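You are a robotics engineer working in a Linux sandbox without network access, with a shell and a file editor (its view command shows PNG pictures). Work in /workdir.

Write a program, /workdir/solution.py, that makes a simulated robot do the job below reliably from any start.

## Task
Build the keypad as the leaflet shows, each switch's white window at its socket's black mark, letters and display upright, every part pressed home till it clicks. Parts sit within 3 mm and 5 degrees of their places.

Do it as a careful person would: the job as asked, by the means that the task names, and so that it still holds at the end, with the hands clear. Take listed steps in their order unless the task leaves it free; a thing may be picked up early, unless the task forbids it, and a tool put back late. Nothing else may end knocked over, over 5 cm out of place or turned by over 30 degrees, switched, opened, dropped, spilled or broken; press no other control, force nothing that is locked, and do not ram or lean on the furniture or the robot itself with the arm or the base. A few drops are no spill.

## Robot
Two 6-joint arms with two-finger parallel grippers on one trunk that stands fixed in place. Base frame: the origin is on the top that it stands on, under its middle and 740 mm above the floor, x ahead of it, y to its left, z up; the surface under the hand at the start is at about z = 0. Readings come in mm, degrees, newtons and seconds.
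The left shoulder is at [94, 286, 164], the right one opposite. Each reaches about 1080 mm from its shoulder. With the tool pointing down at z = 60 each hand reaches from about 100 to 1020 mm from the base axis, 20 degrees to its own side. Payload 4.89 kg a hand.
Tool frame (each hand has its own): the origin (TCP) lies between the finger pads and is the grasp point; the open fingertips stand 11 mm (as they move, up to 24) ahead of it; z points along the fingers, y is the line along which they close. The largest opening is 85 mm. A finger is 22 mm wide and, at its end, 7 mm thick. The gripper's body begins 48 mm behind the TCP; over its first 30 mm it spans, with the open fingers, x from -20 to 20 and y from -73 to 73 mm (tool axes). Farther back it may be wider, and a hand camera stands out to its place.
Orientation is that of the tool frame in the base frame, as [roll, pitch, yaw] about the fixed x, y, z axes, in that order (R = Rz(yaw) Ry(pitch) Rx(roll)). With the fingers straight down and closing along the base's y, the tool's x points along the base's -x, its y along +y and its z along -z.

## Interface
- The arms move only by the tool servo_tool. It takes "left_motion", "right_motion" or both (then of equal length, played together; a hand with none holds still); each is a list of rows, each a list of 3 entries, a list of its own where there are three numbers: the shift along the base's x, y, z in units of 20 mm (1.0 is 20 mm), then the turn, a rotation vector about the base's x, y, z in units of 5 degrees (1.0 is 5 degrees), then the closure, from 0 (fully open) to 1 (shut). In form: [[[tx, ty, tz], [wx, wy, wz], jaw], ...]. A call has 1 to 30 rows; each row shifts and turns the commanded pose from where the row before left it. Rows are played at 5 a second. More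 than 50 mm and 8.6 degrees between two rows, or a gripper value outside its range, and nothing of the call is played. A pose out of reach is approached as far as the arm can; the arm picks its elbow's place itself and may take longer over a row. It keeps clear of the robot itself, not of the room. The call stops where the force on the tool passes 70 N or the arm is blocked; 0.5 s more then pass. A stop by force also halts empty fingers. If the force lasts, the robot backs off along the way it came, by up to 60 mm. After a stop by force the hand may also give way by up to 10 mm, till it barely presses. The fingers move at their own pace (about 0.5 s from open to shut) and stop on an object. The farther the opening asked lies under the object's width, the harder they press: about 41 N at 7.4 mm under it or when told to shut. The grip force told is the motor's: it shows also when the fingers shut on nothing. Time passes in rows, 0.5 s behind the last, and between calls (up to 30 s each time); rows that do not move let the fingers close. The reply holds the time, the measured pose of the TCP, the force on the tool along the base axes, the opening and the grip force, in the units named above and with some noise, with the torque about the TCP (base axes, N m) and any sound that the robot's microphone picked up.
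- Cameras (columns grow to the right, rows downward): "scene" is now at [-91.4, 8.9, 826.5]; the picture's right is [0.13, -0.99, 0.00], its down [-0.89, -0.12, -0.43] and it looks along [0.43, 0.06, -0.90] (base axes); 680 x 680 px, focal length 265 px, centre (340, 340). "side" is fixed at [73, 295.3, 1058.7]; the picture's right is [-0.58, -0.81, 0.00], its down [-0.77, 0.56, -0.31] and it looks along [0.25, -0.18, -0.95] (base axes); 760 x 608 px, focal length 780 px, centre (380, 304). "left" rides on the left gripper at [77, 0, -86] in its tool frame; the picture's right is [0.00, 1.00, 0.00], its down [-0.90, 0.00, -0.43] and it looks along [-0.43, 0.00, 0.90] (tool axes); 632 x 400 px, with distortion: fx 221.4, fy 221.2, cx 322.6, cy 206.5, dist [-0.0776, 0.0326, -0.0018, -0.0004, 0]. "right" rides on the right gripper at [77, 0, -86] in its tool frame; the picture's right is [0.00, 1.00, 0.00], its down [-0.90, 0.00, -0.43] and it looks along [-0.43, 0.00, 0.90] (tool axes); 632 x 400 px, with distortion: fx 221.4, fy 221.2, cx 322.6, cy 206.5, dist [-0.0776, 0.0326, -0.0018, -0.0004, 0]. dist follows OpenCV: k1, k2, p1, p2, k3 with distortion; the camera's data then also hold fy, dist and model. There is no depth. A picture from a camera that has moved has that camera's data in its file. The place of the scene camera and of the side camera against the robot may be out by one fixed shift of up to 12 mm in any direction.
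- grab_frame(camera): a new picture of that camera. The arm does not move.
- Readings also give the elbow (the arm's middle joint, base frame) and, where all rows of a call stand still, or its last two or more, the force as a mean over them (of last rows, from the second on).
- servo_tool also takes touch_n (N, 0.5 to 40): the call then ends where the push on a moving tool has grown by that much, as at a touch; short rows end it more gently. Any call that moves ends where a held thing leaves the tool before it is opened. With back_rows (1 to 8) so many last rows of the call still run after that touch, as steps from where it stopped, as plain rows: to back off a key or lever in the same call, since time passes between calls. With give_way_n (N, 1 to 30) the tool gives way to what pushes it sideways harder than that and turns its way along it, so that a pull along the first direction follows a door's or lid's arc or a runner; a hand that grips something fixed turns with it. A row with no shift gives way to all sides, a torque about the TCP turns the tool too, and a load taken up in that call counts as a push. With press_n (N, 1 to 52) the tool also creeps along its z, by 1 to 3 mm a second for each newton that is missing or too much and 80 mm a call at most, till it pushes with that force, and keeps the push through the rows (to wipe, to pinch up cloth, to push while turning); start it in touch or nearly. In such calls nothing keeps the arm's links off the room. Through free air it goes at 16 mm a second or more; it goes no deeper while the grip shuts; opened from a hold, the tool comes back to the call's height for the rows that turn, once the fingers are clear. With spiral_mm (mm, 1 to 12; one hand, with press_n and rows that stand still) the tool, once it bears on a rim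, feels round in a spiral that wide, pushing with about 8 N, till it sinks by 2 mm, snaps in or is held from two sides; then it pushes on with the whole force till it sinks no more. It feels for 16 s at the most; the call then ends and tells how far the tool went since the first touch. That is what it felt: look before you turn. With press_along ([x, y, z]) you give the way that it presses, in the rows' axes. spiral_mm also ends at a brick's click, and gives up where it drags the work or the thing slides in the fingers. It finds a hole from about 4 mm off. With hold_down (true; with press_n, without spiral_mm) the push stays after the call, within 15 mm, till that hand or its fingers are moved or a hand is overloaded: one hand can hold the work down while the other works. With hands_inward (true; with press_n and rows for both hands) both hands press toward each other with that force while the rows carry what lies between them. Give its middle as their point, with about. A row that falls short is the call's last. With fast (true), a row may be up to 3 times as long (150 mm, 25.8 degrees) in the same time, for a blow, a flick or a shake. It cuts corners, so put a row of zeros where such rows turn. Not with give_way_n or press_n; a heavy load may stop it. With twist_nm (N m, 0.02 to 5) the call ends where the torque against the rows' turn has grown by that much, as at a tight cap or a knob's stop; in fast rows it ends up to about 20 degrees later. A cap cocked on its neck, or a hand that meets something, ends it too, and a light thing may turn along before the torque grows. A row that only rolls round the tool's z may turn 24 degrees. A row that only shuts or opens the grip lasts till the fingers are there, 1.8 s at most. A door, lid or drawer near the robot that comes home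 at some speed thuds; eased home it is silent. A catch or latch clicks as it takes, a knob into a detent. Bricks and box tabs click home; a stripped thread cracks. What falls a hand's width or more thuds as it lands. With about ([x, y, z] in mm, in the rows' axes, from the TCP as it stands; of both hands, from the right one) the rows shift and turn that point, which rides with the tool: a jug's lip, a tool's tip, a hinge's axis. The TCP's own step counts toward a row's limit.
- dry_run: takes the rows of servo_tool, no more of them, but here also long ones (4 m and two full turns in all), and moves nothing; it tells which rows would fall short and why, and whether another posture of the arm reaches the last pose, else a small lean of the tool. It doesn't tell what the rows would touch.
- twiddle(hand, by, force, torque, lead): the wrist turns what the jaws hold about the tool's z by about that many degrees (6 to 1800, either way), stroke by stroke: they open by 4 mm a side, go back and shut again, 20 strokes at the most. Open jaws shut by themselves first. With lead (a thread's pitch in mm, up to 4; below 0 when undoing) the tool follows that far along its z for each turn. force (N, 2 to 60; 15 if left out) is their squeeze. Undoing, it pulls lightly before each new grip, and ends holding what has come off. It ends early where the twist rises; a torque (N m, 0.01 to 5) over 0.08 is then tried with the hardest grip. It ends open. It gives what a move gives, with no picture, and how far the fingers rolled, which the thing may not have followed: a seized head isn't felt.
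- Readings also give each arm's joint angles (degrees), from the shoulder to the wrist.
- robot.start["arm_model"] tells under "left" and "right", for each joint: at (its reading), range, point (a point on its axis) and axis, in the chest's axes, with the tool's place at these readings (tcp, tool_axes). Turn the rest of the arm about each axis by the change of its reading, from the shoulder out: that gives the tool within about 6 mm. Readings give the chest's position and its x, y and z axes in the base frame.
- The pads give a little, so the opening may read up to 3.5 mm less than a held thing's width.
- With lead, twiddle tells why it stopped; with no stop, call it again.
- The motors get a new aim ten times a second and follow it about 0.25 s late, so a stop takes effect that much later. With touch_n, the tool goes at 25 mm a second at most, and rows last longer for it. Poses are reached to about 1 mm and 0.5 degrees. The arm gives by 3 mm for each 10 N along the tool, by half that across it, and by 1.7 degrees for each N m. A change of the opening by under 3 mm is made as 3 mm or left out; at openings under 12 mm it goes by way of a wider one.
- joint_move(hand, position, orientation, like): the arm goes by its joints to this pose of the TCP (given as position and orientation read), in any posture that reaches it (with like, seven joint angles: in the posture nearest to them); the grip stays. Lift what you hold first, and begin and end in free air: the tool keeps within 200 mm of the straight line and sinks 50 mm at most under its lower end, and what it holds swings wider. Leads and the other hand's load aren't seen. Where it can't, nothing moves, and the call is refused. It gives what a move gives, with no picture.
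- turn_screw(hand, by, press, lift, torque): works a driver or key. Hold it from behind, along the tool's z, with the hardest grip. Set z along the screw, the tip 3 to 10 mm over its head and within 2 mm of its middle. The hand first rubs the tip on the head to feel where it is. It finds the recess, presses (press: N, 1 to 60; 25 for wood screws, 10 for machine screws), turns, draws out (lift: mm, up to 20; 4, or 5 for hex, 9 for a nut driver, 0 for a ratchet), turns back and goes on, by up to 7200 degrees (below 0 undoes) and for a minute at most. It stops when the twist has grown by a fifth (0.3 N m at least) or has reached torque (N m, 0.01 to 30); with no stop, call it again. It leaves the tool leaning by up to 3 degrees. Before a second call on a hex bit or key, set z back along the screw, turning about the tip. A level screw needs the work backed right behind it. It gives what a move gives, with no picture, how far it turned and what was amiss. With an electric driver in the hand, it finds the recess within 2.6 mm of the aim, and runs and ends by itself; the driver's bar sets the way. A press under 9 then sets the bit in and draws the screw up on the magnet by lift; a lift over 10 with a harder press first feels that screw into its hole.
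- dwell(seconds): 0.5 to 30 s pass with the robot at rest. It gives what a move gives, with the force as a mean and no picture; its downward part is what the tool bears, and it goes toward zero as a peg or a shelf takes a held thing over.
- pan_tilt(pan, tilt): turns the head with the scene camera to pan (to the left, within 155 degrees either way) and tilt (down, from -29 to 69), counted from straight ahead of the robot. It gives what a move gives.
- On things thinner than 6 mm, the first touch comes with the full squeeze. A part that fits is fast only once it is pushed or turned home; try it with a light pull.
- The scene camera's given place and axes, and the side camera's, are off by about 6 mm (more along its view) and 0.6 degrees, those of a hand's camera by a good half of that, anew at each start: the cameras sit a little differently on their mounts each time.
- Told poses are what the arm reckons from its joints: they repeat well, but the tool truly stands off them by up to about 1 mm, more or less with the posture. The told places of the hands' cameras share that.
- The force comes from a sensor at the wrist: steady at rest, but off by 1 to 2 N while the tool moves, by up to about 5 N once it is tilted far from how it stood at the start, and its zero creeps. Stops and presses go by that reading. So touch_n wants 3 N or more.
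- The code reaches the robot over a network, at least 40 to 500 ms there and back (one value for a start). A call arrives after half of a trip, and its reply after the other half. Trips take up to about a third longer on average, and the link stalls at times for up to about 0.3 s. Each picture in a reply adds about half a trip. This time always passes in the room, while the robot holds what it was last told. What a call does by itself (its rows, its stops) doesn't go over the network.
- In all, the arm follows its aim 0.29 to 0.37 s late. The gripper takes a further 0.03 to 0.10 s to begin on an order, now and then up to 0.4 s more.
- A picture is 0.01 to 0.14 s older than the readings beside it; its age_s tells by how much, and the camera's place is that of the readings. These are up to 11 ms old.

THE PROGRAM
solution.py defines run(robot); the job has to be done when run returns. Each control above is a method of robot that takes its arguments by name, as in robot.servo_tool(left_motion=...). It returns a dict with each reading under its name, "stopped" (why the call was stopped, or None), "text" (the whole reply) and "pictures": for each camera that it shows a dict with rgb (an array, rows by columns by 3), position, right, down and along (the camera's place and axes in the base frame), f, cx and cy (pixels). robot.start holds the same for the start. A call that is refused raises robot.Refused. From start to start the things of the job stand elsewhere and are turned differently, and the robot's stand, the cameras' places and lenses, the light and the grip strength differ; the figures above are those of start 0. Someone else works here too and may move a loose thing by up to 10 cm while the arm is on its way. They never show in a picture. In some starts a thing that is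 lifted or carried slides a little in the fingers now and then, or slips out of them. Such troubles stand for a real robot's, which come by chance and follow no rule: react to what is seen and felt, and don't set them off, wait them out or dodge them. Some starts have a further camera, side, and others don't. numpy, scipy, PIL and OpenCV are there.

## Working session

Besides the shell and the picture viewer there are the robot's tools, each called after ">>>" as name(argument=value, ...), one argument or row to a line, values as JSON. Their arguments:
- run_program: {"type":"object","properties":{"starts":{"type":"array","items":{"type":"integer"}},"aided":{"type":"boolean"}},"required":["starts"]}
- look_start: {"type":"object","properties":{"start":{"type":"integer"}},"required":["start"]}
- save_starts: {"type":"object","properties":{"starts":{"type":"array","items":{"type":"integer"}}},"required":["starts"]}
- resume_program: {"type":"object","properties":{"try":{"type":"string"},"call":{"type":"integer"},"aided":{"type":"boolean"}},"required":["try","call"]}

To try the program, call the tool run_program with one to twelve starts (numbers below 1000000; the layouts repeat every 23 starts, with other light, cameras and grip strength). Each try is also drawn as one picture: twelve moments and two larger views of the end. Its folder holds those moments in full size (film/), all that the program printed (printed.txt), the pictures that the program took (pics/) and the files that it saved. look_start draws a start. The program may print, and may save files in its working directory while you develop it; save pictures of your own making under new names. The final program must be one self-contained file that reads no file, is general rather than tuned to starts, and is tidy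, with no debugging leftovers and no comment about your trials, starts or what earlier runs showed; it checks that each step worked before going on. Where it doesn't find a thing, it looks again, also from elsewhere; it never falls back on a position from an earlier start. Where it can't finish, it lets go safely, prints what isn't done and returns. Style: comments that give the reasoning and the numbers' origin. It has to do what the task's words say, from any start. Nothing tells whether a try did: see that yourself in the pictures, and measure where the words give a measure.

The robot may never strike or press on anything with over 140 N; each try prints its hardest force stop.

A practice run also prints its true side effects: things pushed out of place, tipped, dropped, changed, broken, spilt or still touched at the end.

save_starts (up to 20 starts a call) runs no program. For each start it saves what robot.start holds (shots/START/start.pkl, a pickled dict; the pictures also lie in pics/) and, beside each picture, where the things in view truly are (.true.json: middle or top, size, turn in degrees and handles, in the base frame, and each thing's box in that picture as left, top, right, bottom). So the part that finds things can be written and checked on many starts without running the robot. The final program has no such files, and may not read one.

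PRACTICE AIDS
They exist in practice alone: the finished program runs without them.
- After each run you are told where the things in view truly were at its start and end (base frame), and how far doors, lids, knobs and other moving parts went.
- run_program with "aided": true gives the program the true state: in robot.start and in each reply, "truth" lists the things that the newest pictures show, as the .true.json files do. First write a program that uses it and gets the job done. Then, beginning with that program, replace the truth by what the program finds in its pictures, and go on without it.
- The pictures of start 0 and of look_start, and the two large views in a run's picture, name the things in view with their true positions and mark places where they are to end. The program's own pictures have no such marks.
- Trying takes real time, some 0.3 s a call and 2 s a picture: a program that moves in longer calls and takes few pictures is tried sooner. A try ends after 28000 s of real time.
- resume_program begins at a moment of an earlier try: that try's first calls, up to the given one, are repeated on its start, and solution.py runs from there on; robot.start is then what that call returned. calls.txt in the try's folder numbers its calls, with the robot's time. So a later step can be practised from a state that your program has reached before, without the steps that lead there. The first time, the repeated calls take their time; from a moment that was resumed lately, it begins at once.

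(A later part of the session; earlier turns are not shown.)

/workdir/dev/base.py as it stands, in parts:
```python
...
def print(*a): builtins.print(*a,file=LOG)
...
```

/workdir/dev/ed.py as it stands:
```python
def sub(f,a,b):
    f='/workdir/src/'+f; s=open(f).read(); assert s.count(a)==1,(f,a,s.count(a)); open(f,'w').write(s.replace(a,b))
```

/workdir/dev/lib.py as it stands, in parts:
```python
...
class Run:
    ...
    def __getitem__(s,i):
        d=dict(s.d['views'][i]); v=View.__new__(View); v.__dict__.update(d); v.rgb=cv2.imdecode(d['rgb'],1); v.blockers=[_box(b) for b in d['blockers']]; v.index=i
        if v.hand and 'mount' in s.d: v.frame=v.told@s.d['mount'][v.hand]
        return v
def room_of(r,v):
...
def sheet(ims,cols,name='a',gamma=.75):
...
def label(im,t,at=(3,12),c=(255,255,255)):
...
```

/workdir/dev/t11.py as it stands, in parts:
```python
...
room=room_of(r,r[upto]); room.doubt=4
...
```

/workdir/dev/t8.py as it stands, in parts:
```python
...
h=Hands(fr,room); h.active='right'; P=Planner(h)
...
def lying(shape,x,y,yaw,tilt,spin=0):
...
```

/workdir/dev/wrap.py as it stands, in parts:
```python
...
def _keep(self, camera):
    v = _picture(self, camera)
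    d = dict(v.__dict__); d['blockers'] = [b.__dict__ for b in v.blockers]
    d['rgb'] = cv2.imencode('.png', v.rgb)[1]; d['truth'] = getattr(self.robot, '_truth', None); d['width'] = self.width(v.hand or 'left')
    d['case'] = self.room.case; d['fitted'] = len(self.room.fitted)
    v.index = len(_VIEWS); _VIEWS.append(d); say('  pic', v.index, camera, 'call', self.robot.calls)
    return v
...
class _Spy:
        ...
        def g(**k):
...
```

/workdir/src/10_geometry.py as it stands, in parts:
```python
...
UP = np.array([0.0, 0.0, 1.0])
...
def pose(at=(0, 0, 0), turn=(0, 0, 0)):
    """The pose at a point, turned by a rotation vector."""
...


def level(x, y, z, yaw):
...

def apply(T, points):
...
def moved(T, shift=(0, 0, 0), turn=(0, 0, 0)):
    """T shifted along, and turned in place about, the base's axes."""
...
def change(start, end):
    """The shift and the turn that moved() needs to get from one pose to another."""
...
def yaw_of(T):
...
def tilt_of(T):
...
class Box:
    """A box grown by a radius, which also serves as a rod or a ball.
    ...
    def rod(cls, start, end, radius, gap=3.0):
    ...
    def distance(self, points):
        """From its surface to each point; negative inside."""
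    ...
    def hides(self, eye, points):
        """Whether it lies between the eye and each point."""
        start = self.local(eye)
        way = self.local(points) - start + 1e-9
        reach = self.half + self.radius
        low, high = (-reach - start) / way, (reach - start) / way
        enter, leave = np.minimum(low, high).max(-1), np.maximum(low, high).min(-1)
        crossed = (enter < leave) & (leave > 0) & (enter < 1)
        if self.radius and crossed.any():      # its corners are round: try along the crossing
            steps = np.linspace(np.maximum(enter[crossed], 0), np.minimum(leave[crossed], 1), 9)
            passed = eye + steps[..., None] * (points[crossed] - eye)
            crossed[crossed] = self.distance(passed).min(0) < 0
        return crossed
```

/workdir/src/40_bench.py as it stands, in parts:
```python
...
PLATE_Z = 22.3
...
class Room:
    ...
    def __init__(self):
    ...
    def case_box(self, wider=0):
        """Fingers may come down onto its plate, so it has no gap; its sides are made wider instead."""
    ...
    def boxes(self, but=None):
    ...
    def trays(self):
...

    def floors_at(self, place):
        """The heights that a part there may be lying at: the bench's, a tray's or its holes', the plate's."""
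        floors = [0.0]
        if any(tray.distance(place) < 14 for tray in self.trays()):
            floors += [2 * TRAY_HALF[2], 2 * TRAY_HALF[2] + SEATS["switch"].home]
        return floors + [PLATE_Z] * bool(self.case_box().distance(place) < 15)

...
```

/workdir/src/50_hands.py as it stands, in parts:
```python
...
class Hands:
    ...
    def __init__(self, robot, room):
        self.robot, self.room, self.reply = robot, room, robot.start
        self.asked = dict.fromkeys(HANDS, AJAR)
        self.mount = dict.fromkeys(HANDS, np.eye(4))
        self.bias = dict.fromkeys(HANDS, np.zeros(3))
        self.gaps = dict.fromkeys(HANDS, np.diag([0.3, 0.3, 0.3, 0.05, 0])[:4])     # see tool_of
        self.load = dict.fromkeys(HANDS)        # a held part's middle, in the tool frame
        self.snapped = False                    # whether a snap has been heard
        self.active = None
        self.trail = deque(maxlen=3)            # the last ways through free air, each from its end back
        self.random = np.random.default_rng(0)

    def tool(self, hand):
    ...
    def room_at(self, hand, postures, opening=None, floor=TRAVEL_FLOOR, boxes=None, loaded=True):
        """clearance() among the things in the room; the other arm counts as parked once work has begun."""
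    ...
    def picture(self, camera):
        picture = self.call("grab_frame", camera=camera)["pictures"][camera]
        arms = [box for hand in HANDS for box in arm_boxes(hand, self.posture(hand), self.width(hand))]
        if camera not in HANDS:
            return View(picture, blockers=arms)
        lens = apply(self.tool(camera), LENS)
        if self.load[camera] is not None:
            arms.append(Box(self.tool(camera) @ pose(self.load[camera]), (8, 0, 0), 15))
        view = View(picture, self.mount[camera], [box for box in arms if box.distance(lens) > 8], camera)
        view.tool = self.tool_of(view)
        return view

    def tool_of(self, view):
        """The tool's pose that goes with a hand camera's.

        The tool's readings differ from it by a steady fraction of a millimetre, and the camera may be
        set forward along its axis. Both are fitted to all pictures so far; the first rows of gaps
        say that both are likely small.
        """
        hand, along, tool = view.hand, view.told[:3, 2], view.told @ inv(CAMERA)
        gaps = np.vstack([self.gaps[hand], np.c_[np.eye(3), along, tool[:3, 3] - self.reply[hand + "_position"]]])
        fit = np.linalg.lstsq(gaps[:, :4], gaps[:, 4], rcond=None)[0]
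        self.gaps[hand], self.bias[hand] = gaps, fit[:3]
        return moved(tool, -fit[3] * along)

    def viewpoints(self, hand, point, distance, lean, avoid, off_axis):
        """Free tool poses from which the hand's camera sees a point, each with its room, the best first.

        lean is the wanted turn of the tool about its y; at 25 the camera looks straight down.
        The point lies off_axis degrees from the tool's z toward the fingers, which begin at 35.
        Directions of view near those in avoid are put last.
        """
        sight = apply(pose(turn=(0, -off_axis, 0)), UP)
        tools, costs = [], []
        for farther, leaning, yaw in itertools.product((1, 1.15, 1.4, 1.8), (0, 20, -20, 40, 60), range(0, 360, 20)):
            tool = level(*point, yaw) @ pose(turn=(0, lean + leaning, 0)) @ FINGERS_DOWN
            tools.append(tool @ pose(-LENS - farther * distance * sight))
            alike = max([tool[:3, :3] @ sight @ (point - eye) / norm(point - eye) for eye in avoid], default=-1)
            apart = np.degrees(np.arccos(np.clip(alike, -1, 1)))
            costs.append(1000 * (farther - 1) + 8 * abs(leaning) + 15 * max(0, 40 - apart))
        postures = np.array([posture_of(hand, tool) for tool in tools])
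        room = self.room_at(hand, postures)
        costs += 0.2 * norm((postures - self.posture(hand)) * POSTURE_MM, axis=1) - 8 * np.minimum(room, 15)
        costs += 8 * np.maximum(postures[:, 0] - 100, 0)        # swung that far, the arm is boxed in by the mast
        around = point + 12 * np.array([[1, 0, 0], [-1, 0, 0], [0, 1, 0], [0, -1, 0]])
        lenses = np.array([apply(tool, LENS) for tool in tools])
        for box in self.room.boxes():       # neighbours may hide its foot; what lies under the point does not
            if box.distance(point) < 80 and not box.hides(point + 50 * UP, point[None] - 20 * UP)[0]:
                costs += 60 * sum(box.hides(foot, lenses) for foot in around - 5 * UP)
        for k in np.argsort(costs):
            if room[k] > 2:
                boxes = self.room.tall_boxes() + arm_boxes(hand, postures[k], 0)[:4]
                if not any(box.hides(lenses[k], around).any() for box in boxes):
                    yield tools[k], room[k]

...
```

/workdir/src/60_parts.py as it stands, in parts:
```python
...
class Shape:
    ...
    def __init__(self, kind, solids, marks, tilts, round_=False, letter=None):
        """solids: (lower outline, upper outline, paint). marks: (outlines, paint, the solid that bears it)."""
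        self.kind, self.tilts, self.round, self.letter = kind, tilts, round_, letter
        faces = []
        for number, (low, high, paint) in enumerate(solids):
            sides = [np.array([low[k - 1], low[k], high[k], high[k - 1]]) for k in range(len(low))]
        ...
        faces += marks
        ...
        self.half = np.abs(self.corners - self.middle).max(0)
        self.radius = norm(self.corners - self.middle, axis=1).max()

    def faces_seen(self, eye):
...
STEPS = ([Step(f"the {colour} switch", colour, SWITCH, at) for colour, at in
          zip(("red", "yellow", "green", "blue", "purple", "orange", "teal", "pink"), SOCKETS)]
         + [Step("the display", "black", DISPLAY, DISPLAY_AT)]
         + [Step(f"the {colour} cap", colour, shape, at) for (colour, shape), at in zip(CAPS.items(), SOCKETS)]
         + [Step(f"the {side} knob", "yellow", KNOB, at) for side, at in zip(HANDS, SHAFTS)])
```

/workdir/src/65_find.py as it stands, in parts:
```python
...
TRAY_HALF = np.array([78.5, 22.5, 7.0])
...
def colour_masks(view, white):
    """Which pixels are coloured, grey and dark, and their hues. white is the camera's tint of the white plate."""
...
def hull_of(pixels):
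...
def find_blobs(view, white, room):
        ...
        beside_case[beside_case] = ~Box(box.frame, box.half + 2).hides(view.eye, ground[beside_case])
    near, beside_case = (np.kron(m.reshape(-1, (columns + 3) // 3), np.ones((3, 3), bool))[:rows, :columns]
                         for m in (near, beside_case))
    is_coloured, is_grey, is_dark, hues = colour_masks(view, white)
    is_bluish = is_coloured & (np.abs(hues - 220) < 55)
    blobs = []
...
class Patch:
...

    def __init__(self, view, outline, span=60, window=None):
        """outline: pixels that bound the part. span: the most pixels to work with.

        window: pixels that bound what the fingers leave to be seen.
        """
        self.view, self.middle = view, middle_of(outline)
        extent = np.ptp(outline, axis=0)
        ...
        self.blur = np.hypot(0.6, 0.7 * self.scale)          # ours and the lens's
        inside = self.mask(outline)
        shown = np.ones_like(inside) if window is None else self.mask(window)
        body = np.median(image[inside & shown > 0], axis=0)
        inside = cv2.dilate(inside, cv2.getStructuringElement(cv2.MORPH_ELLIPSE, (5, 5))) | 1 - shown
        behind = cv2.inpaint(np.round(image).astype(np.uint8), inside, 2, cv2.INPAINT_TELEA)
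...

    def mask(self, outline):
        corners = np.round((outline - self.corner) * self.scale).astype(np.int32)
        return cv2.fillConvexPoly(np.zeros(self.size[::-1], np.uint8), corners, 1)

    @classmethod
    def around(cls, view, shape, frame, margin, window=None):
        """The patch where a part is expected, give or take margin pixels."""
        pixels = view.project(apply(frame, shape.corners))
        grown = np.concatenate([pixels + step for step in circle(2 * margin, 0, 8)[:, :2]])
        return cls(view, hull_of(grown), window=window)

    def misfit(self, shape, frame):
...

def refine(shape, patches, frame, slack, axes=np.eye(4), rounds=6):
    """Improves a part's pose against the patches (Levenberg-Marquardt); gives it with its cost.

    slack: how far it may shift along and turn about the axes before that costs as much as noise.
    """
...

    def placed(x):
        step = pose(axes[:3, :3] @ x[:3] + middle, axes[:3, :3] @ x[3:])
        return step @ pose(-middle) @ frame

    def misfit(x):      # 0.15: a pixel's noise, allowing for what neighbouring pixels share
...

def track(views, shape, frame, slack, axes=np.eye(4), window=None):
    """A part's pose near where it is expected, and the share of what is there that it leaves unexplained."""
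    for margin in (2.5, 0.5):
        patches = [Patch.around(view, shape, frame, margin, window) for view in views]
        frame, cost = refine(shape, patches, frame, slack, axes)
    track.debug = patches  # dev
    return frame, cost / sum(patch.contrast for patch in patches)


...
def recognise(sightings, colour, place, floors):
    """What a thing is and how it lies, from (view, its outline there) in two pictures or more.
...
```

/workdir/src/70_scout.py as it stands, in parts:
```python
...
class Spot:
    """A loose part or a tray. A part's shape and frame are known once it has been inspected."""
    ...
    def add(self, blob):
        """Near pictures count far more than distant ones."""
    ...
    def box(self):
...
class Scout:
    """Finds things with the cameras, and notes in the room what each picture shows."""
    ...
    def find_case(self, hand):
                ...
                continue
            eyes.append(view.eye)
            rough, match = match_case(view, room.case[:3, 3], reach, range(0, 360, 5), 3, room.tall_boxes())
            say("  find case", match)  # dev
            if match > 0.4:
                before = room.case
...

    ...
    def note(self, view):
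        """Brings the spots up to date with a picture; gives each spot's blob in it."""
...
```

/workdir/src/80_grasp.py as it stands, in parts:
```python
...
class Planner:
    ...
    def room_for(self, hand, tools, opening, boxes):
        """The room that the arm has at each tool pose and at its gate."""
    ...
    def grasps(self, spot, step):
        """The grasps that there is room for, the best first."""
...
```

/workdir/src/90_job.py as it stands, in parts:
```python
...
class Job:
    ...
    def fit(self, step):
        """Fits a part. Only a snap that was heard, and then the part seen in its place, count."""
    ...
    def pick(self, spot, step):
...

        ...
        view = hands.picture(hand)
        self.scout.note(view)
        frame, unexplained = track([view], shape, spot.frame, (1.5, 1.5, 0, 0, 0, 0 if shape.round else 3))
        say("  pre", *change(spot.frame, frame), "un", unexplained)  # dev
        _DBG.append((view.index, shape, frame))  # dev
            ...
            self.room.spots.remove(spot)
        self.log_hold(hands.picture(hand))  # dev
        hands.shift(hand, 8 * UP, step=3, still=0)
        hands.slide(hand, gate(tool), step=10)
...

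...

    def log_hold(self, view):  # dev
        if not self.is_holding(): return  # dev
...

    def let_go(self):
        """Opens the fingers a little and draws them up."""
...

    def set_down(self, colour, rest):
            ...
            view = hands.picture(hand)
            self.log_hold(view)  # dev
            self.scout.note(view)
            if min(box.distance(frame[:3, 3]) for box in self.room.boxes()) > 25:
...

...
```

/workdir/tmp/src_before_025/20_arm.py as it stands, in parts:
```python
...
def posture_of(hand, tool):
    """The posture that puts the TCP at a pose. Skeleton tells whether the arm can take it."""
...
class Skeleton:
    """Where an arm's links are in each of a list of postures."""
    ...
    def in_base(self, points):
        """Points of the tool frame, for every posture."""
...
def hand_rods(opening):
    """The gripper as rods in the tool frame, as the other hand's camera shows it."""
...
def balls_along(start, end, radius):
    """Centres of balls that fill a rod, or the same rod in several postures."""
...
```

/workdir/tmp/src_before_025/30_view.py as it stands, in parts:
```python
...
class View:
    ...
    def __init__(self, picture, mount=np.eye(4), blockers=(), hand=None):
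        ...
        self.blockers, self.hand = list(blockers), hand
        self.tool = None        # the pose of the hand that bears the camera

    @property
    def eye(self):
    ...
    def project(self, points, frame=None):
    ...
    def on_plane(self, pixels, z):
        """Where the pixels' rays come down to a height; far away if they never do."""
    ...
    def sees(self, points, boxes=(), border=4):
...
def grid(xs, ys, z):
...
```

View /workdir/tmp/a.png

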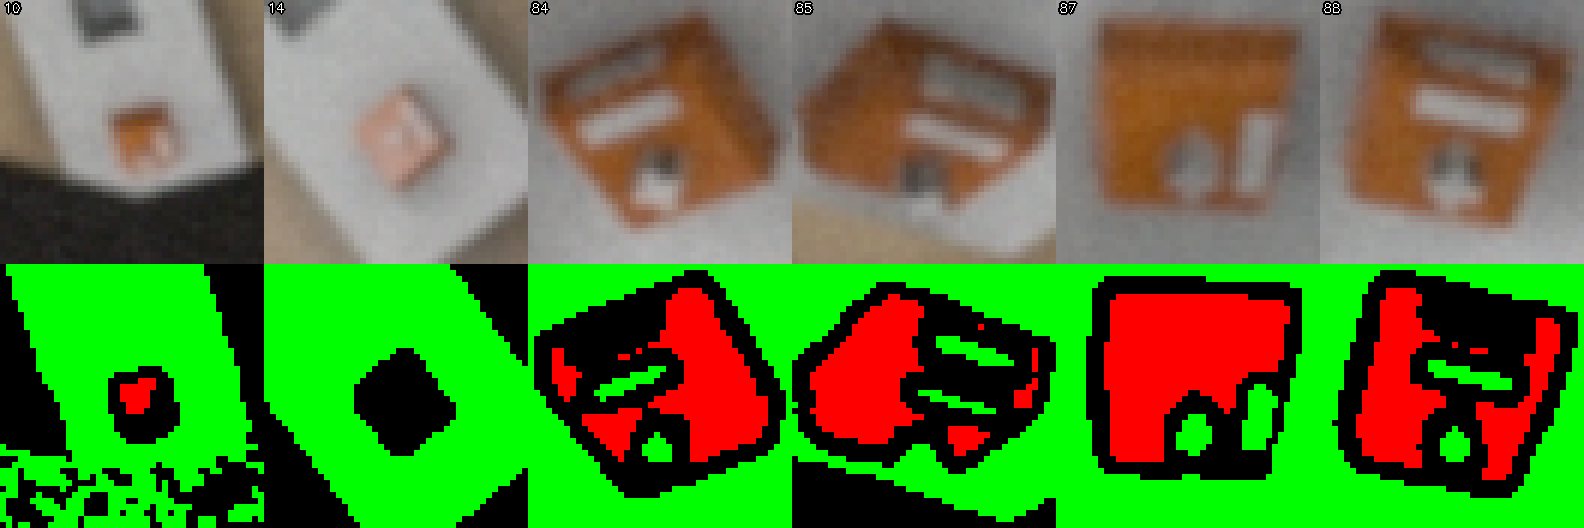

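```bash
cd /workdir/dev; python - <<'E'
from ed import sub
sub('65_find.py','''    near, beside_case = (np.kron(m.reshape(-1, (columns + 3) // 3), np.ones((3, 3), bool))[:rows, :columns]
                         for m in (near, beside_case))
    is_coloured, is_grey, is_dark, hues = colour_masks(view, white)
''','''    on_tray = np.zeros_like(near)
    for tray in room.trays():
        on_tray |= Box(tray.frame @ pose(TRAY_HALF[2] * UP), (*TRAY_HALF[:2] - 6, 0.1)).hides(view.eye, ground)
    near, beside_case, on_tray = (np.kron(m.reshape(-1, (columns + 3) // 3), np.ones((3, 3), bool))[:rows, :columns]
                                  for m in (near, beside_case, on_tray))
    is_coloured, is_grey, is_dark, hues = colour_masks(view, white)
    # Orange that blurs into white looks like wood, but there is no wood on a tray.
    is_coloured |= on_tray & ~is_grey & ~is_dark & (cv2.dilate(is_coloured.astype(np.uint8), np.ones((7, 7))) > 0)
''')
E
python t11.py 025_start161 89 374 218 | cut -c1-220
cat > t12.py <<'E'
"""grasps available for a standing part near the right arm's base"""
from t8 import *
room.case=level(400,100,PLATE_Z,0); room.leaflet=level(520,300,0,0); room.fitted=[]
st=STEPS[int(sys.argv[1])]
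P.resting_poses=lambda *a:[1]
for rr in (90,100,110,125,140):
    out=[]
    for ang in (-60,0,35,70,110):
        F=lying(st.shape,60+rr*np.cos(np.radians(ang)),-420+rr*np.sin(np.radians(ang)),41,0)
        sp=Spot(st.colour,apply(F,st.shape.middle),st.shape); sp.frame=F
        gs=list(itertools.islice(P.grasps(sp,st),25))
        rooms=[P.room_for(g.hand,[F@inv(g.hold)],g.width+9,room.boxes())[0]+0 for g in gs]
        own=[h.room_at(g.hand,[posture_of(g.hand,F@inv(g.hold))],g.width+9,-50,[],False)[0] for g in gs]
        out.append(f"{sum(g.hand=='right' for g in gs):2d}r{sum(g.hand=='left' for g in gs):2d}l {max(own,default=0):4.0f}")
    print(rr,' | '.join(out))
E
time python t12.py 12
```

```text
8 ['orange* [375. 218.   9.] 12', 'tray* [352. 265.   7.] 116']
9 ['orange* [374. 217.  12.] 14', 'tray* [350. 264.   7.] 116']
10 ['orange [374. 217.  12.] 14', 'tray [350. 264.   7.] 116']
14 ['tray* [352. 265.   7.] 116']
22 ['tray [352. 265.   7.] 116']
23 ['tray [352. 265.   7.] 116', 'orange* [374. 217.  18.] 16']
24 ['tray [352. 265.   7.] 116', 'orange [374. 217.  18.] 16']
26 ['tray* [352. 267.   7.] 116', 'orange* [375. 216.  18.] 14']
27 ['tray [352. 267.   7.] 116', 'orange [375. 216.  18.] 14']
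28 ['tray [352. 267.   7.] 116', 'orange* [375. 216.  18.] 14']
29 ['tray [352. 267.   7.] 116', 'orange [375. 216.  18.] 14']
45 ['tray [352. 267.   7.] 116', 'orange* [374. 218.  18.] 15']
51 ['tray [352. 267.   7.] 116', 'orange [374. 218.  18.] 15']
53 ['tray [352. 267.   7.] 116', 'orange* [373. 218.  18.] 15']
59 ['tray [352. 267.   7.] 116', 'orange [373. 218.  18.] 15']
81 ['tray [352. 267.   7.] 116', 'orange* [373. 216.  18.] 17']
82 ['tray [352. 267.   7.] 116', 'orange* [373. 217.  18.] 17']
84 ['tray* [351. 267.   7.] 116', 'orange* [374. 218.  18.] 17']
85 ['tray [351. 267.   7.] 116', 'orange* [374. 218.  18.] 17']
86 ['tray [351. 267.   7.] 116', 'orange* [374. 219.  18.] 17']
87 ['tray [351. 267.   7.] 116', 'orange* [373. 219.  18.] 17']
88 ['tray [351. 267.   7.] 116', 'orange* [374. 219.  18.] 17']
89 ['tray* [351. 266.   7.] 116', 'orange* [374. 219.  18.] 17']
[('key switch', [374.0, 218.0, 15.0], -64.0)]
90  0r 0l    0 |  0r 0l    0 |  0r 0l    0 |  0r 0l    0 |  0r 0l    0
100  0r 0l    0 |  0r 0l    0 |  0r 0l    0 |  0r 0l    0 |  0r 0l    0
110 19r 0l    8 | 19r 0l    9 | 19r 0l    7 | 22r 0l   10 | 19r 0l    8
125 25r 0l   21 | 25r 0l   14 | 25r 0l   22 | 25r 0l   16 | 25r 0l   18
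140 25r 0l   36 | 17r 8l   28 | 20r 5l   37 | 25r 0l   31 | 22r 3l   33
real	1m13.177s
user	1m7.203s
sys	0m6.151s
```

```bash
cd /workdir/dev; python - <<'E'
from lib import *
import re
# refusals 'robot's body' at the very goal (last row(s)): which of my pairs is nearest?
seen=set()
def pairs(hand,p,opening=30):
    b=Skeleton(hand,p); rods=hand_rods(opening); out=[]
    names=['body','palm','cam','plug']+['knuckle','x','f','f','f']*2+['wrist','knee','fore','elbow']
    G=[(b.in_base(balls_along(a,c,r))[0],r) for a,c,r in rods]+[(balls_along(a,c,r)[0],r) for a,c,r in b.outer[::-1]]
    for n,(g,r) in list(zip(names,G))[:16]:
        for tn,(a,c,R) in zip(('foot','column','shoulder','upper'),b.trunk):
            out.append((round(float((Box.rod(a[0],c[0],R).distance(g)-r).min()),1),n,tn))
    return sorted(out)[:2]
for f in sorted(glob.glob('/workdir/runs/02[1345]*/log.txt')):
    for l in open(f):
        m=re.match(r"\s+dry run: (\d+) (\w+) hand would fall short: row ([\d, ]+) \(row \d+: the arm would meet the robot's body; short by ([\d.]+) mm and ([\d.]+)",l)
        if m and int(m[3].split(',')[-1])>=int(m[1])-1:
            p=np.array(re.findall(r'\[([^\[\]]*)\]',l)[-2].split(),float); key=tuple(np.round(p[1:]/[6,6,4,4,10]))
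            if key in seen: continue
            seen.add(key); print(f[18:26],m[2][0],p,'rows',m[3],'of',m[1],'short',m[4],m[5],pairs(m[2],p))
E
```

```text
start104 r [-18. 188.  63.  17. 115. 126.] rows 25 of 25 short 6.0 1.0 [(27.9, 'knuckle', 'shoulder'), (28.8, 'f', 'foot')]
start109 l [ 85. 222. 100. -30.  92.   4.] rows 1, 2, 3, 4, 5, 7 of 7 short 10.0 6.0 [(33.8, 'wrist', 'upper'), (41.8, 'wrist', 'shoulder')]
start70/ l [ 13. 246.  83.  39. 124. 146.] rows 15 of 15 short 6.0 3.0 [(26.5, 'f', 'column'), (27.2, 'f', 'foot')]
start71/ l [ 10. 271.  83.  46. 112. 160.] rows 13 of 13 short 9.0 2.0 [(30.3, 'f', 'column'), (30.7, 'f', 'foot')]
start71/ l [ -1. 271.  83.  48. 106. 166.] rows 9 of 9 short 2.0 4.0 [(29.7, 'f', 'column'), (30.1, 'f', 'foot')]
start80/ r [ 48. 234.  98.  36. 127. 140.] rows 20 of 20 short 6.0 1.0 [(28.9, 'f', 'column'), (29.9, 'knuckle', 'column')]
start80/ r [  9. 236.  69.  34. 110. 153.] rows 6, 7, 8 of 8 short 5.0 5.0 [(28.3, 'f', 'foot'), (33.1, 'f', 'foot')]
start80/ r [ 13. 278.  66.  46. 112. 160.] rows 7, 8 of 8 short 23.0 0.0 [(30.4, 'f', 'foot'), (33.9, 'f', 'foot')]
start80/ r [ 13. 278.  66.  46. 112. -20.] rows 17, 18 of 18 short 6.0 3.0 [(30.4, 'f', 'foot'), (33.9, 'f', 'foot')]
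start80/ r [  9. 236.  69.  34. 110. -27.] rows 16, 17 of 17 short 7.0 3.0 [(28.3, 'f', 'foot'), (33.1, 'f', 'foot')]
start80/ r [ -1. 235.  68.  36. 107. 158.] rows 6 of 7 short 7.0 4.0 [(26.2, 'f', 'foot'), (29.9, 'f', 'foot')]
start80/ r [ -1. 237.  69.  36. 107. 158.] rows 5, 6 of 6 short 4.0 2.0 [(28.2, 'f', 'foot'), (31.5, 'f', 'foot')]
start80/ r [  3. 278.  66.  47. 108. -16.] rows 17 of 17 short 38.0 0.0 [(32.1, 'f', 'foot'), (35.3, 'f', 'foot')]
start80/ r [ -2. 236.  69.  36. 107. 158.] rows 4, 5 of 5 short 3.0 2.0 [(27.3, 'f', 'foot'), (30.8, 'f', 'foot')]
start99/ l [ 27. 266.  73.  49. 100. 171.] rows 22 of 22 short 28.0 7.0 [(29.2, 'f', 'foot'), (31.5, 'f', 'foot')]
start99/ l [ 69. 245.  73.  37. 127. 141.] rows 13 of 13 short 15.0 4.0 [(33.1, 'f', 'foot'), (33.6, 'f', 'foot')]
start124 l [ 44. 222.  73.  34. 129. 137.] rows 20 of 20 short 10.0 5.0 [(23.1, 'knuckle', 'column'), (23.9, 'f', 'foot')]
start124 l [ 47. 238.  83.  36. 128. 140.] rows 16 of 16 short 9.0 2.0 [(34.3, 'knuckle', 'column'), (34.8, 'f', 'foot')]
start124 l [ 27. 274.  82.  45. 115. 157.] rows 12, 13, 14 of 14 short 2.0 4.0 [(32.2, 'f', 'foot'), (32.3, 'f', 'column')]
start135 r [ 44. 192.  63.  18. 114. 128.] rows 16 of 16 short 4.0 0.0 [(29.6, 'knuckle', 'shoulder'), (29.8, 'f', 'foot')]
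start136 r [-48. 246.  83.  38. 125. 144.] rows 24 of 24 short 14.0 13.0 [(31.0, 'f', 'column'), (31.3, 'f', 'foot')]
start136 r [-70. 276.  83.  46. 112. 160.] rows 10 of 10 short 4.0 1.0 [(34.6, 'f', 'column'), (34.6, 'f', 'foot')]
start137 l [ 63. 228.  73.  33. 130. 135.] rows 22 of 22 short 4.0 2.0 [(31.6, 'knuckle', 'column'), (34.4, 'f', 'foot')]
start137 l [ 46. 224.  68. -38.  81. -11.] rows 17, 18 of 18 short 13.0 0.0 [(23.7, 'wrist', 'upper'), (26.8, 'wrist', 'shoulder')]
start137 r [ 40. 192.  69.  22. 106. 146.] rows 20 of 21 short 18.0 2.0 [(24.9, 'plug', 'shoulder'), (25.0, 'knuckle', 'shoulder')]
start139 l [-34. 260.  83.  49. 100. 171.] rows 18 of 18 short 8.0 1.0 [(28.7, 'f', 'column'), (29.2, 'f', 'foot')]
start141 l [ -8. 267.  83.  46. 111. 161.] rows 17 of 17 short 10.0 3.0 [(28.6, 'f', 'column'), (29.1, 'f', 'foot')]
start141 l [-37. 265.  66.  49.  99. 172.] rows 10 of 11 short 6.0 1.0 [(28.7, 'f', 'foot'), (31.4, 'f', 'foot')]
start141 l [-37. 265.  66.  49.  99.  -8.] rows 20 of 21 short 7.0 1.0 [(28.7, 'f', 'foot'), (31.1, 'cam', 'shoulder')]
start142 l [ -4. 189.  68.  12.  97. 150.] rows 4 of 4 short 4.0 0.0 [(38.9, 'plug', 'shoulder'), (50.4, 'knuckle', 'shoulder')]
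start142 r [ 24. 224.  68. -37.  86.  -5.] rows 21, 22 of 22 short 11.0 0.0 [(23.1, 'wrist', 'upper'), (26.5, 'wrist', 'shoulder')]
start142 l [ -4. 274.  73.  47. 108. 164.] rows 18 of 18 short 5.0 1.0 [(30.6, 'f', 'foot'), (33.7, 'f', 'foot')]
start142 r [ 24. 227.  69. -37.  87.  -5.] rows 12, 13 of 13 short 4.0 0.0 [(26.1, 'wrist', 'upper'), (29.7, 'wrist', 'shoulder')]
start144 r [ 54. 229.  68. -35. 104.  20.] rows 13 of 13 short 34.0 0.0 [(25.7, 'wrist', 'upper'), (29.6, 'wrist', 'shoulder')]
start147 l [ 15. 279.  83.  47. 109. 163.] rows 14 of 14 short 3.0 2.0 [(38.9, 'f', 'foot'), (39.3, 'f', 'column')]
start147 l [ 47. 236.  83.  36. 128. 140.] rows 22 of 22 short 9.0 1.0 [(32.3, 'knuckle', 'column'), (32.9, 'f', 'foot')]
start149 r [ 48. 231.  96.  36. 127. 140.] rows 9, 10 of 10 short 4.0 7.0 [(25.9, 'f', 'column'), (27.0, 'knuckle', 'column')]
start151 r [ 57. 273.  73.  41. 122. 149.] rows 6, 7, 8 of 9 short 2.0 4.0 [(40.6, 'f', 'foot'), (42.7, 'f', 'foot')]
start155 l [ -9. 180.  70.  13.  95. 161.] rows 12 of 12 short 6.0 0.0 [(23.6, 'plug', 'shoulder'), (32.5, 'plug', 'upper')]
start156 l [ 64. 235.  73.  34. 129. 137.] rows 1, 2 of 2 short 7.0 7.0 [(35.9, 'knuckle', 'column'), (36.0, 'f', 'foot')]
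start156 l [ 24. 270.  73.  49. 102. 169.] rows 7, 8, 9 of 9 short 4.0 8.0 [(28.0, 'f', 'foot'), (30.6, 'f', 'foot')]
start161 l [ 18. 272.  73.  48. 107. 165.] rows 20 of 20 short 17.0 4.0 [(26.6, 'f', 'foot'), (29.5, 'f', 'foot')]
start161 l [ 48. 239.  73.  36. 127. 140.] rows 18 of 18 short 15.0 7.0 [(30.1, 'f', 'foot'), (30.6, 'f', 'foot')]
```

```bash
cd /workdir/dev; grep -A62 -m1 "== the yellow sw" ../runs/025_start155/log.txt | grep -v "hold\|dry" | cut -c1-170; python - <<'E'
from lib import *
r=Run('025_start155'); ims=[]; P=np.array([205,326,8.])
for i in range(36,54):
    v=r[i]; c=v.project(P).astype(int); R=40
    if not v.sees(P)[0]: continue
    ims.append(label(cv2.resize(np.pad(v.rgb,((R,R),(R,R),(0,0)))[c[1]:c[1]+2*R,c[0]:c[0]+2*R],(260,260),interpolation=cv2.INTER_CUBIC),i))
sheet(ims[:14],7)
print([t for t in r[40].truth if norm(np.array(t['centre'])-P)<30])
E
```

```text
== the yellow switch t 259.2
  pic 36 left call 151
  pic 37 left call 156
  seen yellow switch [207.1 319.    4. ] yaw 32.5 tilt 42.57 un 0.17 lead 0.0 size 16.72
  pic 38 left call 161
  seen yellow switch [202.8 322.9  -0. ] yaw 75.27 tilt 25.67 un 0.19 lead 0.07 size 16.83
  pic 39 left call 165
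  seen yellow switch [202.8 321.1   1. ] yaw 73.74 tilt 32.02 un 0.18 lead 0.05 size 16.42
  grasp left [ -6. 243.  30.  26.  96. 168.] width 19.14 rest 32.02
  pic 40 left call 169
  pre [-0.2 -0.1  0. ] [ 0.  -0.  -2.4] un 0.42
SETBACK it is no longer where it was
== the yellow switch t 322.0
  pic 41 left call 174
  pic 42 left call 178
  seen yellow switch [200.6 319.7   2. ] yaw 98.2 tilt 35.96 un 0.09 lead 0.02 size 16.12
  pic 43 left call 182
  seen yellow switch [199.1 326.6  15.2] yaw -161.91 tilt 110.18 un 0.13 lead 0.03 size 16.21
  pic 44 left call 187
  seen yellow switch [202.7 321.8   1. ] yaw 76.35 tilt 30.41 un 0.15 lead 0.05 size 16.33
  grasp left [ -9. 182.  34.  13.  95. 162.] width 18.25 rest 30.41
  pic 45 left call 194
  pre [-0.3  0.1  0. ] [-0.   0.   0.7] un 0.31
SETBACK it is no longer where it was
== the yellow switch t 376.4
  pic 46 left call 199
  pic 47 left call 203
  seen yellow switch [200.6 319.9   1.9] yaw 94.57 tilt 36.24 un 0.08 lead 0.07 size 16.17
  pic 48 left call 207
  seen yellow switch [199.9 321.1   1.6] yaw 95.18 tilt 39.11 un 0.1 lead 0.16 size 16.23
  pic 49 left call 212
  seen yellow switch [200.7 320.9   1.6] yaw 88.31 tilt 37.7 un 0.11 lead 0.19 size 16.27
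  grasp left [ -7. 288.  30.  39.  95.  -6.] width 19.04 rest 37.7
  pic 50 left call 217
  pre [-0.2  1.4  0. ] [ 0.  -0.  -3.4] un 0.16
  at [-0.6 -0.5  0.2] [ 0.3  0.3 -0.1] [-0.1  0.1 -0.6]
  width 16.8 45.8 [ 0.3 -0.1 -0.8]
  pic 51 left call 225
  pic 52 left call 228
  pic 53 left call 233
  down [-0.3 -0.2  0.1] [ 0.3  0.1 -0.2] [-0.1 -0.1  0.1] stopped in row 11 (left hand): the force on the tool changed by as much as was asked; the commanded pose now lie
== the yellow switch t 457.5
  pic 54 left call 241
  pic 55 left call 245
  seen yellow switch [378.8 447.1   0.3] yaw 112.82 tilt 31.32 un 0.08 lead 0.77 size 18.01
  grasp left [-43. 269.  28.   4.  77.  73.] width 16.58 rest 0.0
  pic 56 left call 250
  pre [ 0.3 -0.6  0. ] [ 0.  -0.   1.6] un 0.09
  at [ 0.4 -0.1  0.1] [ 0.3  0.1 -0. ] [-0.4  0.3  0.4]
      ! 253 ['stopped in row 3 (left hand): the held thing left the tool; the commanded pose is now the measured one']
    stop: stopped in row 3 (left hand): the held thing left the tool; the commanded pose is now the measured one []
  width 15.7 45.7 [-0.1  0.1  0.6]
  pic 57 left call 255
  pic 58 left call 258
  pic 59 left call 262
[{'name': 'key switch', 'centre': [205.0, 326.0, 8.0], 'size': [16.0, 16.0, 18.0], 'yaw': 71.0, 'tilt': 32, 'foot_top_z': [-3.0, 20.0]}]
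```

View /workdir/tmp/a.png

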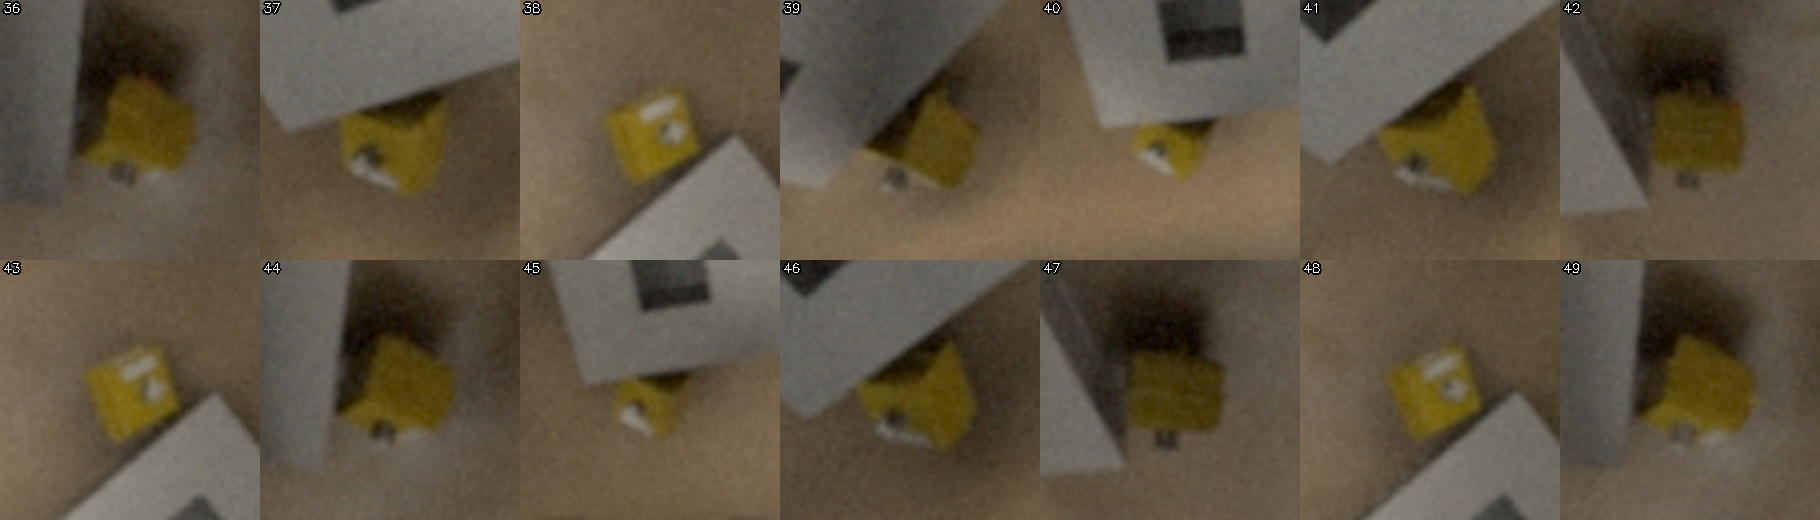

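```bash
cd /workdir/dev; python - <<'E'
from ed import sub
sub('30_view.py','''        self.tool = None        # the pose of the hand that bears the camera
''','''        self.screens = []       # things that may hide some of the part that is being looked at
''')
sub('50_hands.py','''        view.tool = self.tool_of(view)
        return view
''','''        self.fit_bias(view)
        view.tool = self.tool(camera)  # dev
        return view
''')
sub('50_hands.py','''    def tool_of(self, view):
        """The tool's pose that goes with a hand camera's.

        The tool's readings differ from it by a steady fraction of a millimetre, and the camera may be
        set forward along its axis. Both are fitted to all pictures so far; the first rows of gaps
        say that both are likely small.
        """
''','''    def fit_bias(self, view):
        """Makes the tool's readings agree with its camera's told pose, in which the parts are measured.

        The two differ by a steady fraction of a millimetre, and the camera may be set forward along
        its axis. Both are fitted to all pictures so far; the first rows of gaps say that both are
        likely small.
        """
''')
sub('50_hands.py','''        return moved(tool, -fit[3] * along)
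''','')
sub('50_hands.py','# see tool_of','# see fit_bias')
sub('50_hands.py','''        for box in self.room.boxes():       # neighbours may hide its foot; what lies under the point does not
            if box.distance(point) < 80 and not box.hides(point + 50 * UP, point[None] - 20 * UP)[0]:
                costs += 60 * sum(box.hides(foot, lenses) for foot in around - 5 * UP)
''','''        for box in beside(point, self.room.boxes()):        # neighbours may hide its foot
            costs += 120 * sum(box.hides(foot, lenses) for foot in around - 5 * UP)
''')
sub('10_geometry.py','''            crossed[crossed] = self.distance(passed).min(0) < 0
        return crossed
''','''            crossed[crossed] = self.distance(passed).min(0) < 0
        return crossed


def beside(point, boxes):
    """Those of the boxes that are near a point, but not under it."""
    return [box for box in boxes
            if box.distance(point) < 80 and not box.hides(point + 50 * UP, point[None] - 20 * UP)[0]]
''')
sub('40_bench.py','''    def floors_at(self, place):''','''    def screens_at(self, place):
        return beside(place, [self.case_box(wider=1), *self.trays()])

    def floors_at(self, place):''')
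sub('65_find.py','''    def __init__(self, view, outline, span=60, window=None):
        """outline: pixels that bound the part. span: the most pixels to work with.

        window: pixels that bound what the fingers leave to be seen.
        """
''','''    def __init__(self, view, outline, span=60):
        """outline: pixels that bound the part. span: the most pixels to work with."""
''')
sub('65_find.py','''        inside = self.mask(outline)
        shown = np.ones_like(inside) if window is None else self.mask(window)
        body = np.median(image[inside & shown > 0], axis=0)
''','''        corners = np.round((outline - self.corner) * self.scale).astype(np.int32)
        inside = cv2.fillConvexPoly(np.zeros(self.size[::-1], np.uint8), corners, 1)
        shown = np.ones_like(inside)
        spots = view.on_plane(grid(*map(np.arange, self.size), 0)[..., :2] / self.scale + self.corner, 9)
        for screen in view.screens:
            hidden = screen.hides(view.eye, spots).reshape(shown.shape)
            if inside[hidden].mean() * hidden.sum() < 0.6 * inside.sum() if hidden.any() else False:
                shown[hidden] = 0
        body = np.median(image[inside & shown > 0], axis=0)
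''')
sub('65_find.py','''            if inside[hidden].mean() * hidden.sum() < 0.6 * inside.sum() if hidden.any() else False:
''','''            if (inside & shown)[~hidden].sum() > 0.3 * inside.sum():        # else too little would be left
''')
sub('65_find.py','''    def mask(self, outline):
        corners = np.round((outline - self.corner) * self.scale).astype(np.int32)
        return cv2.fillConvexPoly(np.zeros(self.size[::-1], np.uint8), corners, 1)

''','')
sub('65_find.py','def around(cls, view, shape, frame, margin, window=None):','def around(cls, view, shape, frame, margin):')
sub('65_find.py','return cls(view, hull_of(grown), window=window)','return cls(view, hull_of(grown))')
sub('65_find.py','def refine(shape, patches, frame, slack, axes=np.eye(4), rounds=6):','def refine(shape, patches, frame, slack, rounds=6):')
sub('65_find.py','slack: how far it may shift along and turn about the axes before',"slack: how far it may shift along and turn about the base's axes before")
sub('65_find.py','''        step = pose(axes[:3, :3] @ x[:3] + middle, axes[:3, :3] @ x[3:])
        return step @ pose(-middle) @ frame
''','''        return pose(x[:3] + middle, x[3:]) @ pose(-middle) @ frame
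''')
sub('65_find.py','def track(views, shape, frame, slack, axes=np.eye(4), window=None):','def track(views, shape, frame, slack):')
sub('65_find.py','Patch.around(view, shape, frame, margin, window)','Patch.around(view, shape, frame, margin)')
sub('65_find.py','refine(shape, patches, frame, slack, axes)\n','refine(shape, patches, frame, slack)\n')
sub('70_scout.py','''            eyes.append(view.eye)
            if expected:
''','''            eyes.append(view.eye)
            view.screens = room.screens_at(spot.place)
            if expected:
''')
sub('90_job.py','''        self.scout.note(view)
        frame, unexplained = track(''','''        self.scout.note(view)
        view.screens = self.room.screens_at(spot.place)
        frame, unexplained = track(''')
sub('60_parts.py','''        self.radius = norm(self.corners - self.middle, axis=1).max()
''','')
s=open('../src/90_job.py').read()
import re
a=s.index('    def log_hold'); b=s.index('    def let_go')
s=s[:a]+s[b:]
s=s.replace('        self.log_hold(hands.picture(hand))  # dev\n','').replace('            self.log_hold(view)  # dev\n','')
open('../src/90_job.py','w').write(s)
E
grep -n "\.radius\|log_hold\|view.tool" ../src/*.py
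sed -i "s/v.index=i$/v.index=i; v.screens=[]/" lib.py; sed -i "s/d\['rgb'\] = cv2.imencode/d.pop('screens', 0); d['rgb'] = cv2.imencode/" wrap.py
cat > t13.py <<'E'
"""recognise with and without screens: RUN x y views..."""
from lib import *
name,x,y=sys.argv[1],float(sys.argv[2]),float(sys.argv[3])
r=Run(name); P=np.array([x,y,8.])
room=room_of(r,r[28]); room.doubt=4
sc=Scout.__new__(Scout); sc.room=room; sc.white=r.d['white']
for i in list(range(8,15))+list(range(22,29)):
    sc.note(r[i])
for group in sys.argv[4:]:
    idx=list(map(int,group.split(','))); S_=[]
    for i in idx:
        v=r[i]; seen=sc.note(v); sp=min(seen,key=lambda s:norm(s.place-P)+100*(s.colour=='tray')); S_.append((v,seen[sp].hull))
    for use in (0,1):
        for v,_ in S_: v.screens=room.screens_at(sp.place) if use else []
        shape,F,un,lead=recognise(S_,sp.colour,sp.place,room.floors_at(sp.place))
        g=r[idx[-1]+1]; g.screens=room.screens_at(sp.place) if use else []
        F2,un2=track([g],shape,F,(1.5,1.5,0,0,0,3))
        print(group,use,shape.kind,apply(F,shape.middle).round(1),'yaw %.0f tilt %.0f un %.2f lead %.2f'%(yaw_of(F),tilt_of(F),un,lead),'| next',change(F,F2)[0].round(1),round(un2,2))
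print([t for t in r[idx[0]].truth if norm(np.array(t['centre'])-P)<20])
E
python t13.py 025_start155 205 326 36,37 36,37,38,39 41,42 41,42,43,44 46,47,48,49; python t13.py 025_start154 253 380 44,45 47,48; python t13.py 025_start152 520 268 31,32 34,35
```

```text
../src/10_geometry.py:84:        self.radius, self.gap = radius, gap
../src/10_geometry.py:100:        return norm(np.maximum(beyond, 0), axis=-1) + np.minimum(beyond.max(-1), 0) - self.radius
../src/10_geometry.py:106:        reach = self.half + self.radius
../src/10_geometry.py:110:        if self.radius and crossed.any():      # its corners are round: try along the crossing
../src/50_hands.py:198:        view.tool = self.tool(camera)  # dev
36,37 0 switch [204.2 324.7  10.3] yaw 34 tilt 42 un 0.17 lead 0.00 | next [3.2 2.  0. ] 0.21
36,37 1 switch [204.7 326.2   7.8] yaw 72 tilt 31 un 0.04 lead 1.00 | next [-0.  -0.2  0. ] 0.05
36,37,38,39 0 switch [204.7 325.6   8.8] yaw 74 tilt 32 un 0.18 lead 0.04 | next [ 0.2 -0.2  0. ] 0.47
36,37,38,39 1 switch [204.7 325.9   8.1] yaw 72 tilt 33 un 0.04 lead 1.35 | next [-0.6 -0.2  0. ] 0.07
41,42 0 switch [202.9 324.5   9.3] yaw 98 tilt 36 un 0.09 lead 0.05 | next [-0.8  2.8  0. ] 0.08
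41,42 1 switch [205.2 325.8   8.4] yaw 72 tilt 32 un 0.06 lead 0.23 | next [-0.5  0.2  0. ] 0.05
41,42,43,44 0 switch [204.8 325.9   8.9] yaw 75 tilt 30 un 0.15 lead 0.01 | next [-1.2  0.1  0. ] 0.3
41,42,43,44 1 switch [205.  325.9   8.2] yaw 72 tilt 34 un 0.05 lead 0.83 | next [-0.5  0.1  0. ] 0.07
46,47,48,49 0 switch [203.7 325.6   8.8] yaw 88 tilt 38 un 0.11 lead 0.18 | next [0.2 1.3 0. ] 0.25
46,47,48,49 1 switch [205.  326.    7.9] yaw 73 tilt 34 un 0.05 lead 0.86 | next [-0.1  0.4  0. ] 0.1
[{'name': 'key switch', 'centre': [205.0, 326.0, 8.0], 'size': [16.0, 16.0, 18.0], 'yaw': 71.0, 'tilt': 32, 'foot_top_z': [-3.0, 20.0]}]
44,45 0 switch [253.5 380.2   8.3] yaw -18 tilt 32 un 0.03 lead 1.31 | next [0.2 0.  0. ] 0.02
44,45 1 switch [253.5 380.2   8.3] yaw -18 tilt 32 un 0.03 lead 1.39 | next [ 0.2 -0.   0. ] 0.03
47,48 0 switch [253.2 380.3   7.9] yaw -18 tilt 32 un 0.03 lead 1.25 | next [-0.  -0.3  0. ] 0.04
47,48 1 switch [253.3 380.3   7.9] yaw -17 tilt 32 un 0.03 lead 1.14 | next [-0.1 -0.3  0. ] 0.04
[{'name': 'key switch', 'centre': [253.0, 380.0, 8.0], 'size': [16.0, 16.0, 18.0], 'yaw': -18.0, 'tilt': 32, 'foot_top_z': [-3.0, 20.0]}]
31,32 0 switch [520.2 267.6   7.7] yaw 1 tilt 98 un 0.05 lead 0.92 | next [ 0.5 -0.2  0. ] 0.09
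31,32 1 switch [520.2 267.6   7.7] yaw 1 tilt 98 un 0.05 lead 0.92 | next [ 0.5 -0.2  0. ] 0.09
34,35 0 switch [520.3 267.9   7.3] yaw -1 tilt 96 un 0.08 lead 1.00 | next [ 0.8 -0.5  0. ] 0.05
34,35 1 switch [520.3 267.9   7.3] yaw -1 tilt 96 un 0.08 lead 1.00 | next [ 0.7 -0.5  0. ] 0.05
[{'name': 'key switch', 'centre': [520.0, 268.0, 8.0], 'size': [16.0, 16.0, 18.0], 'yaw': -1.0, 'tilt': 101, 'foot_top_z': [-2.0, 17.0]}]
```

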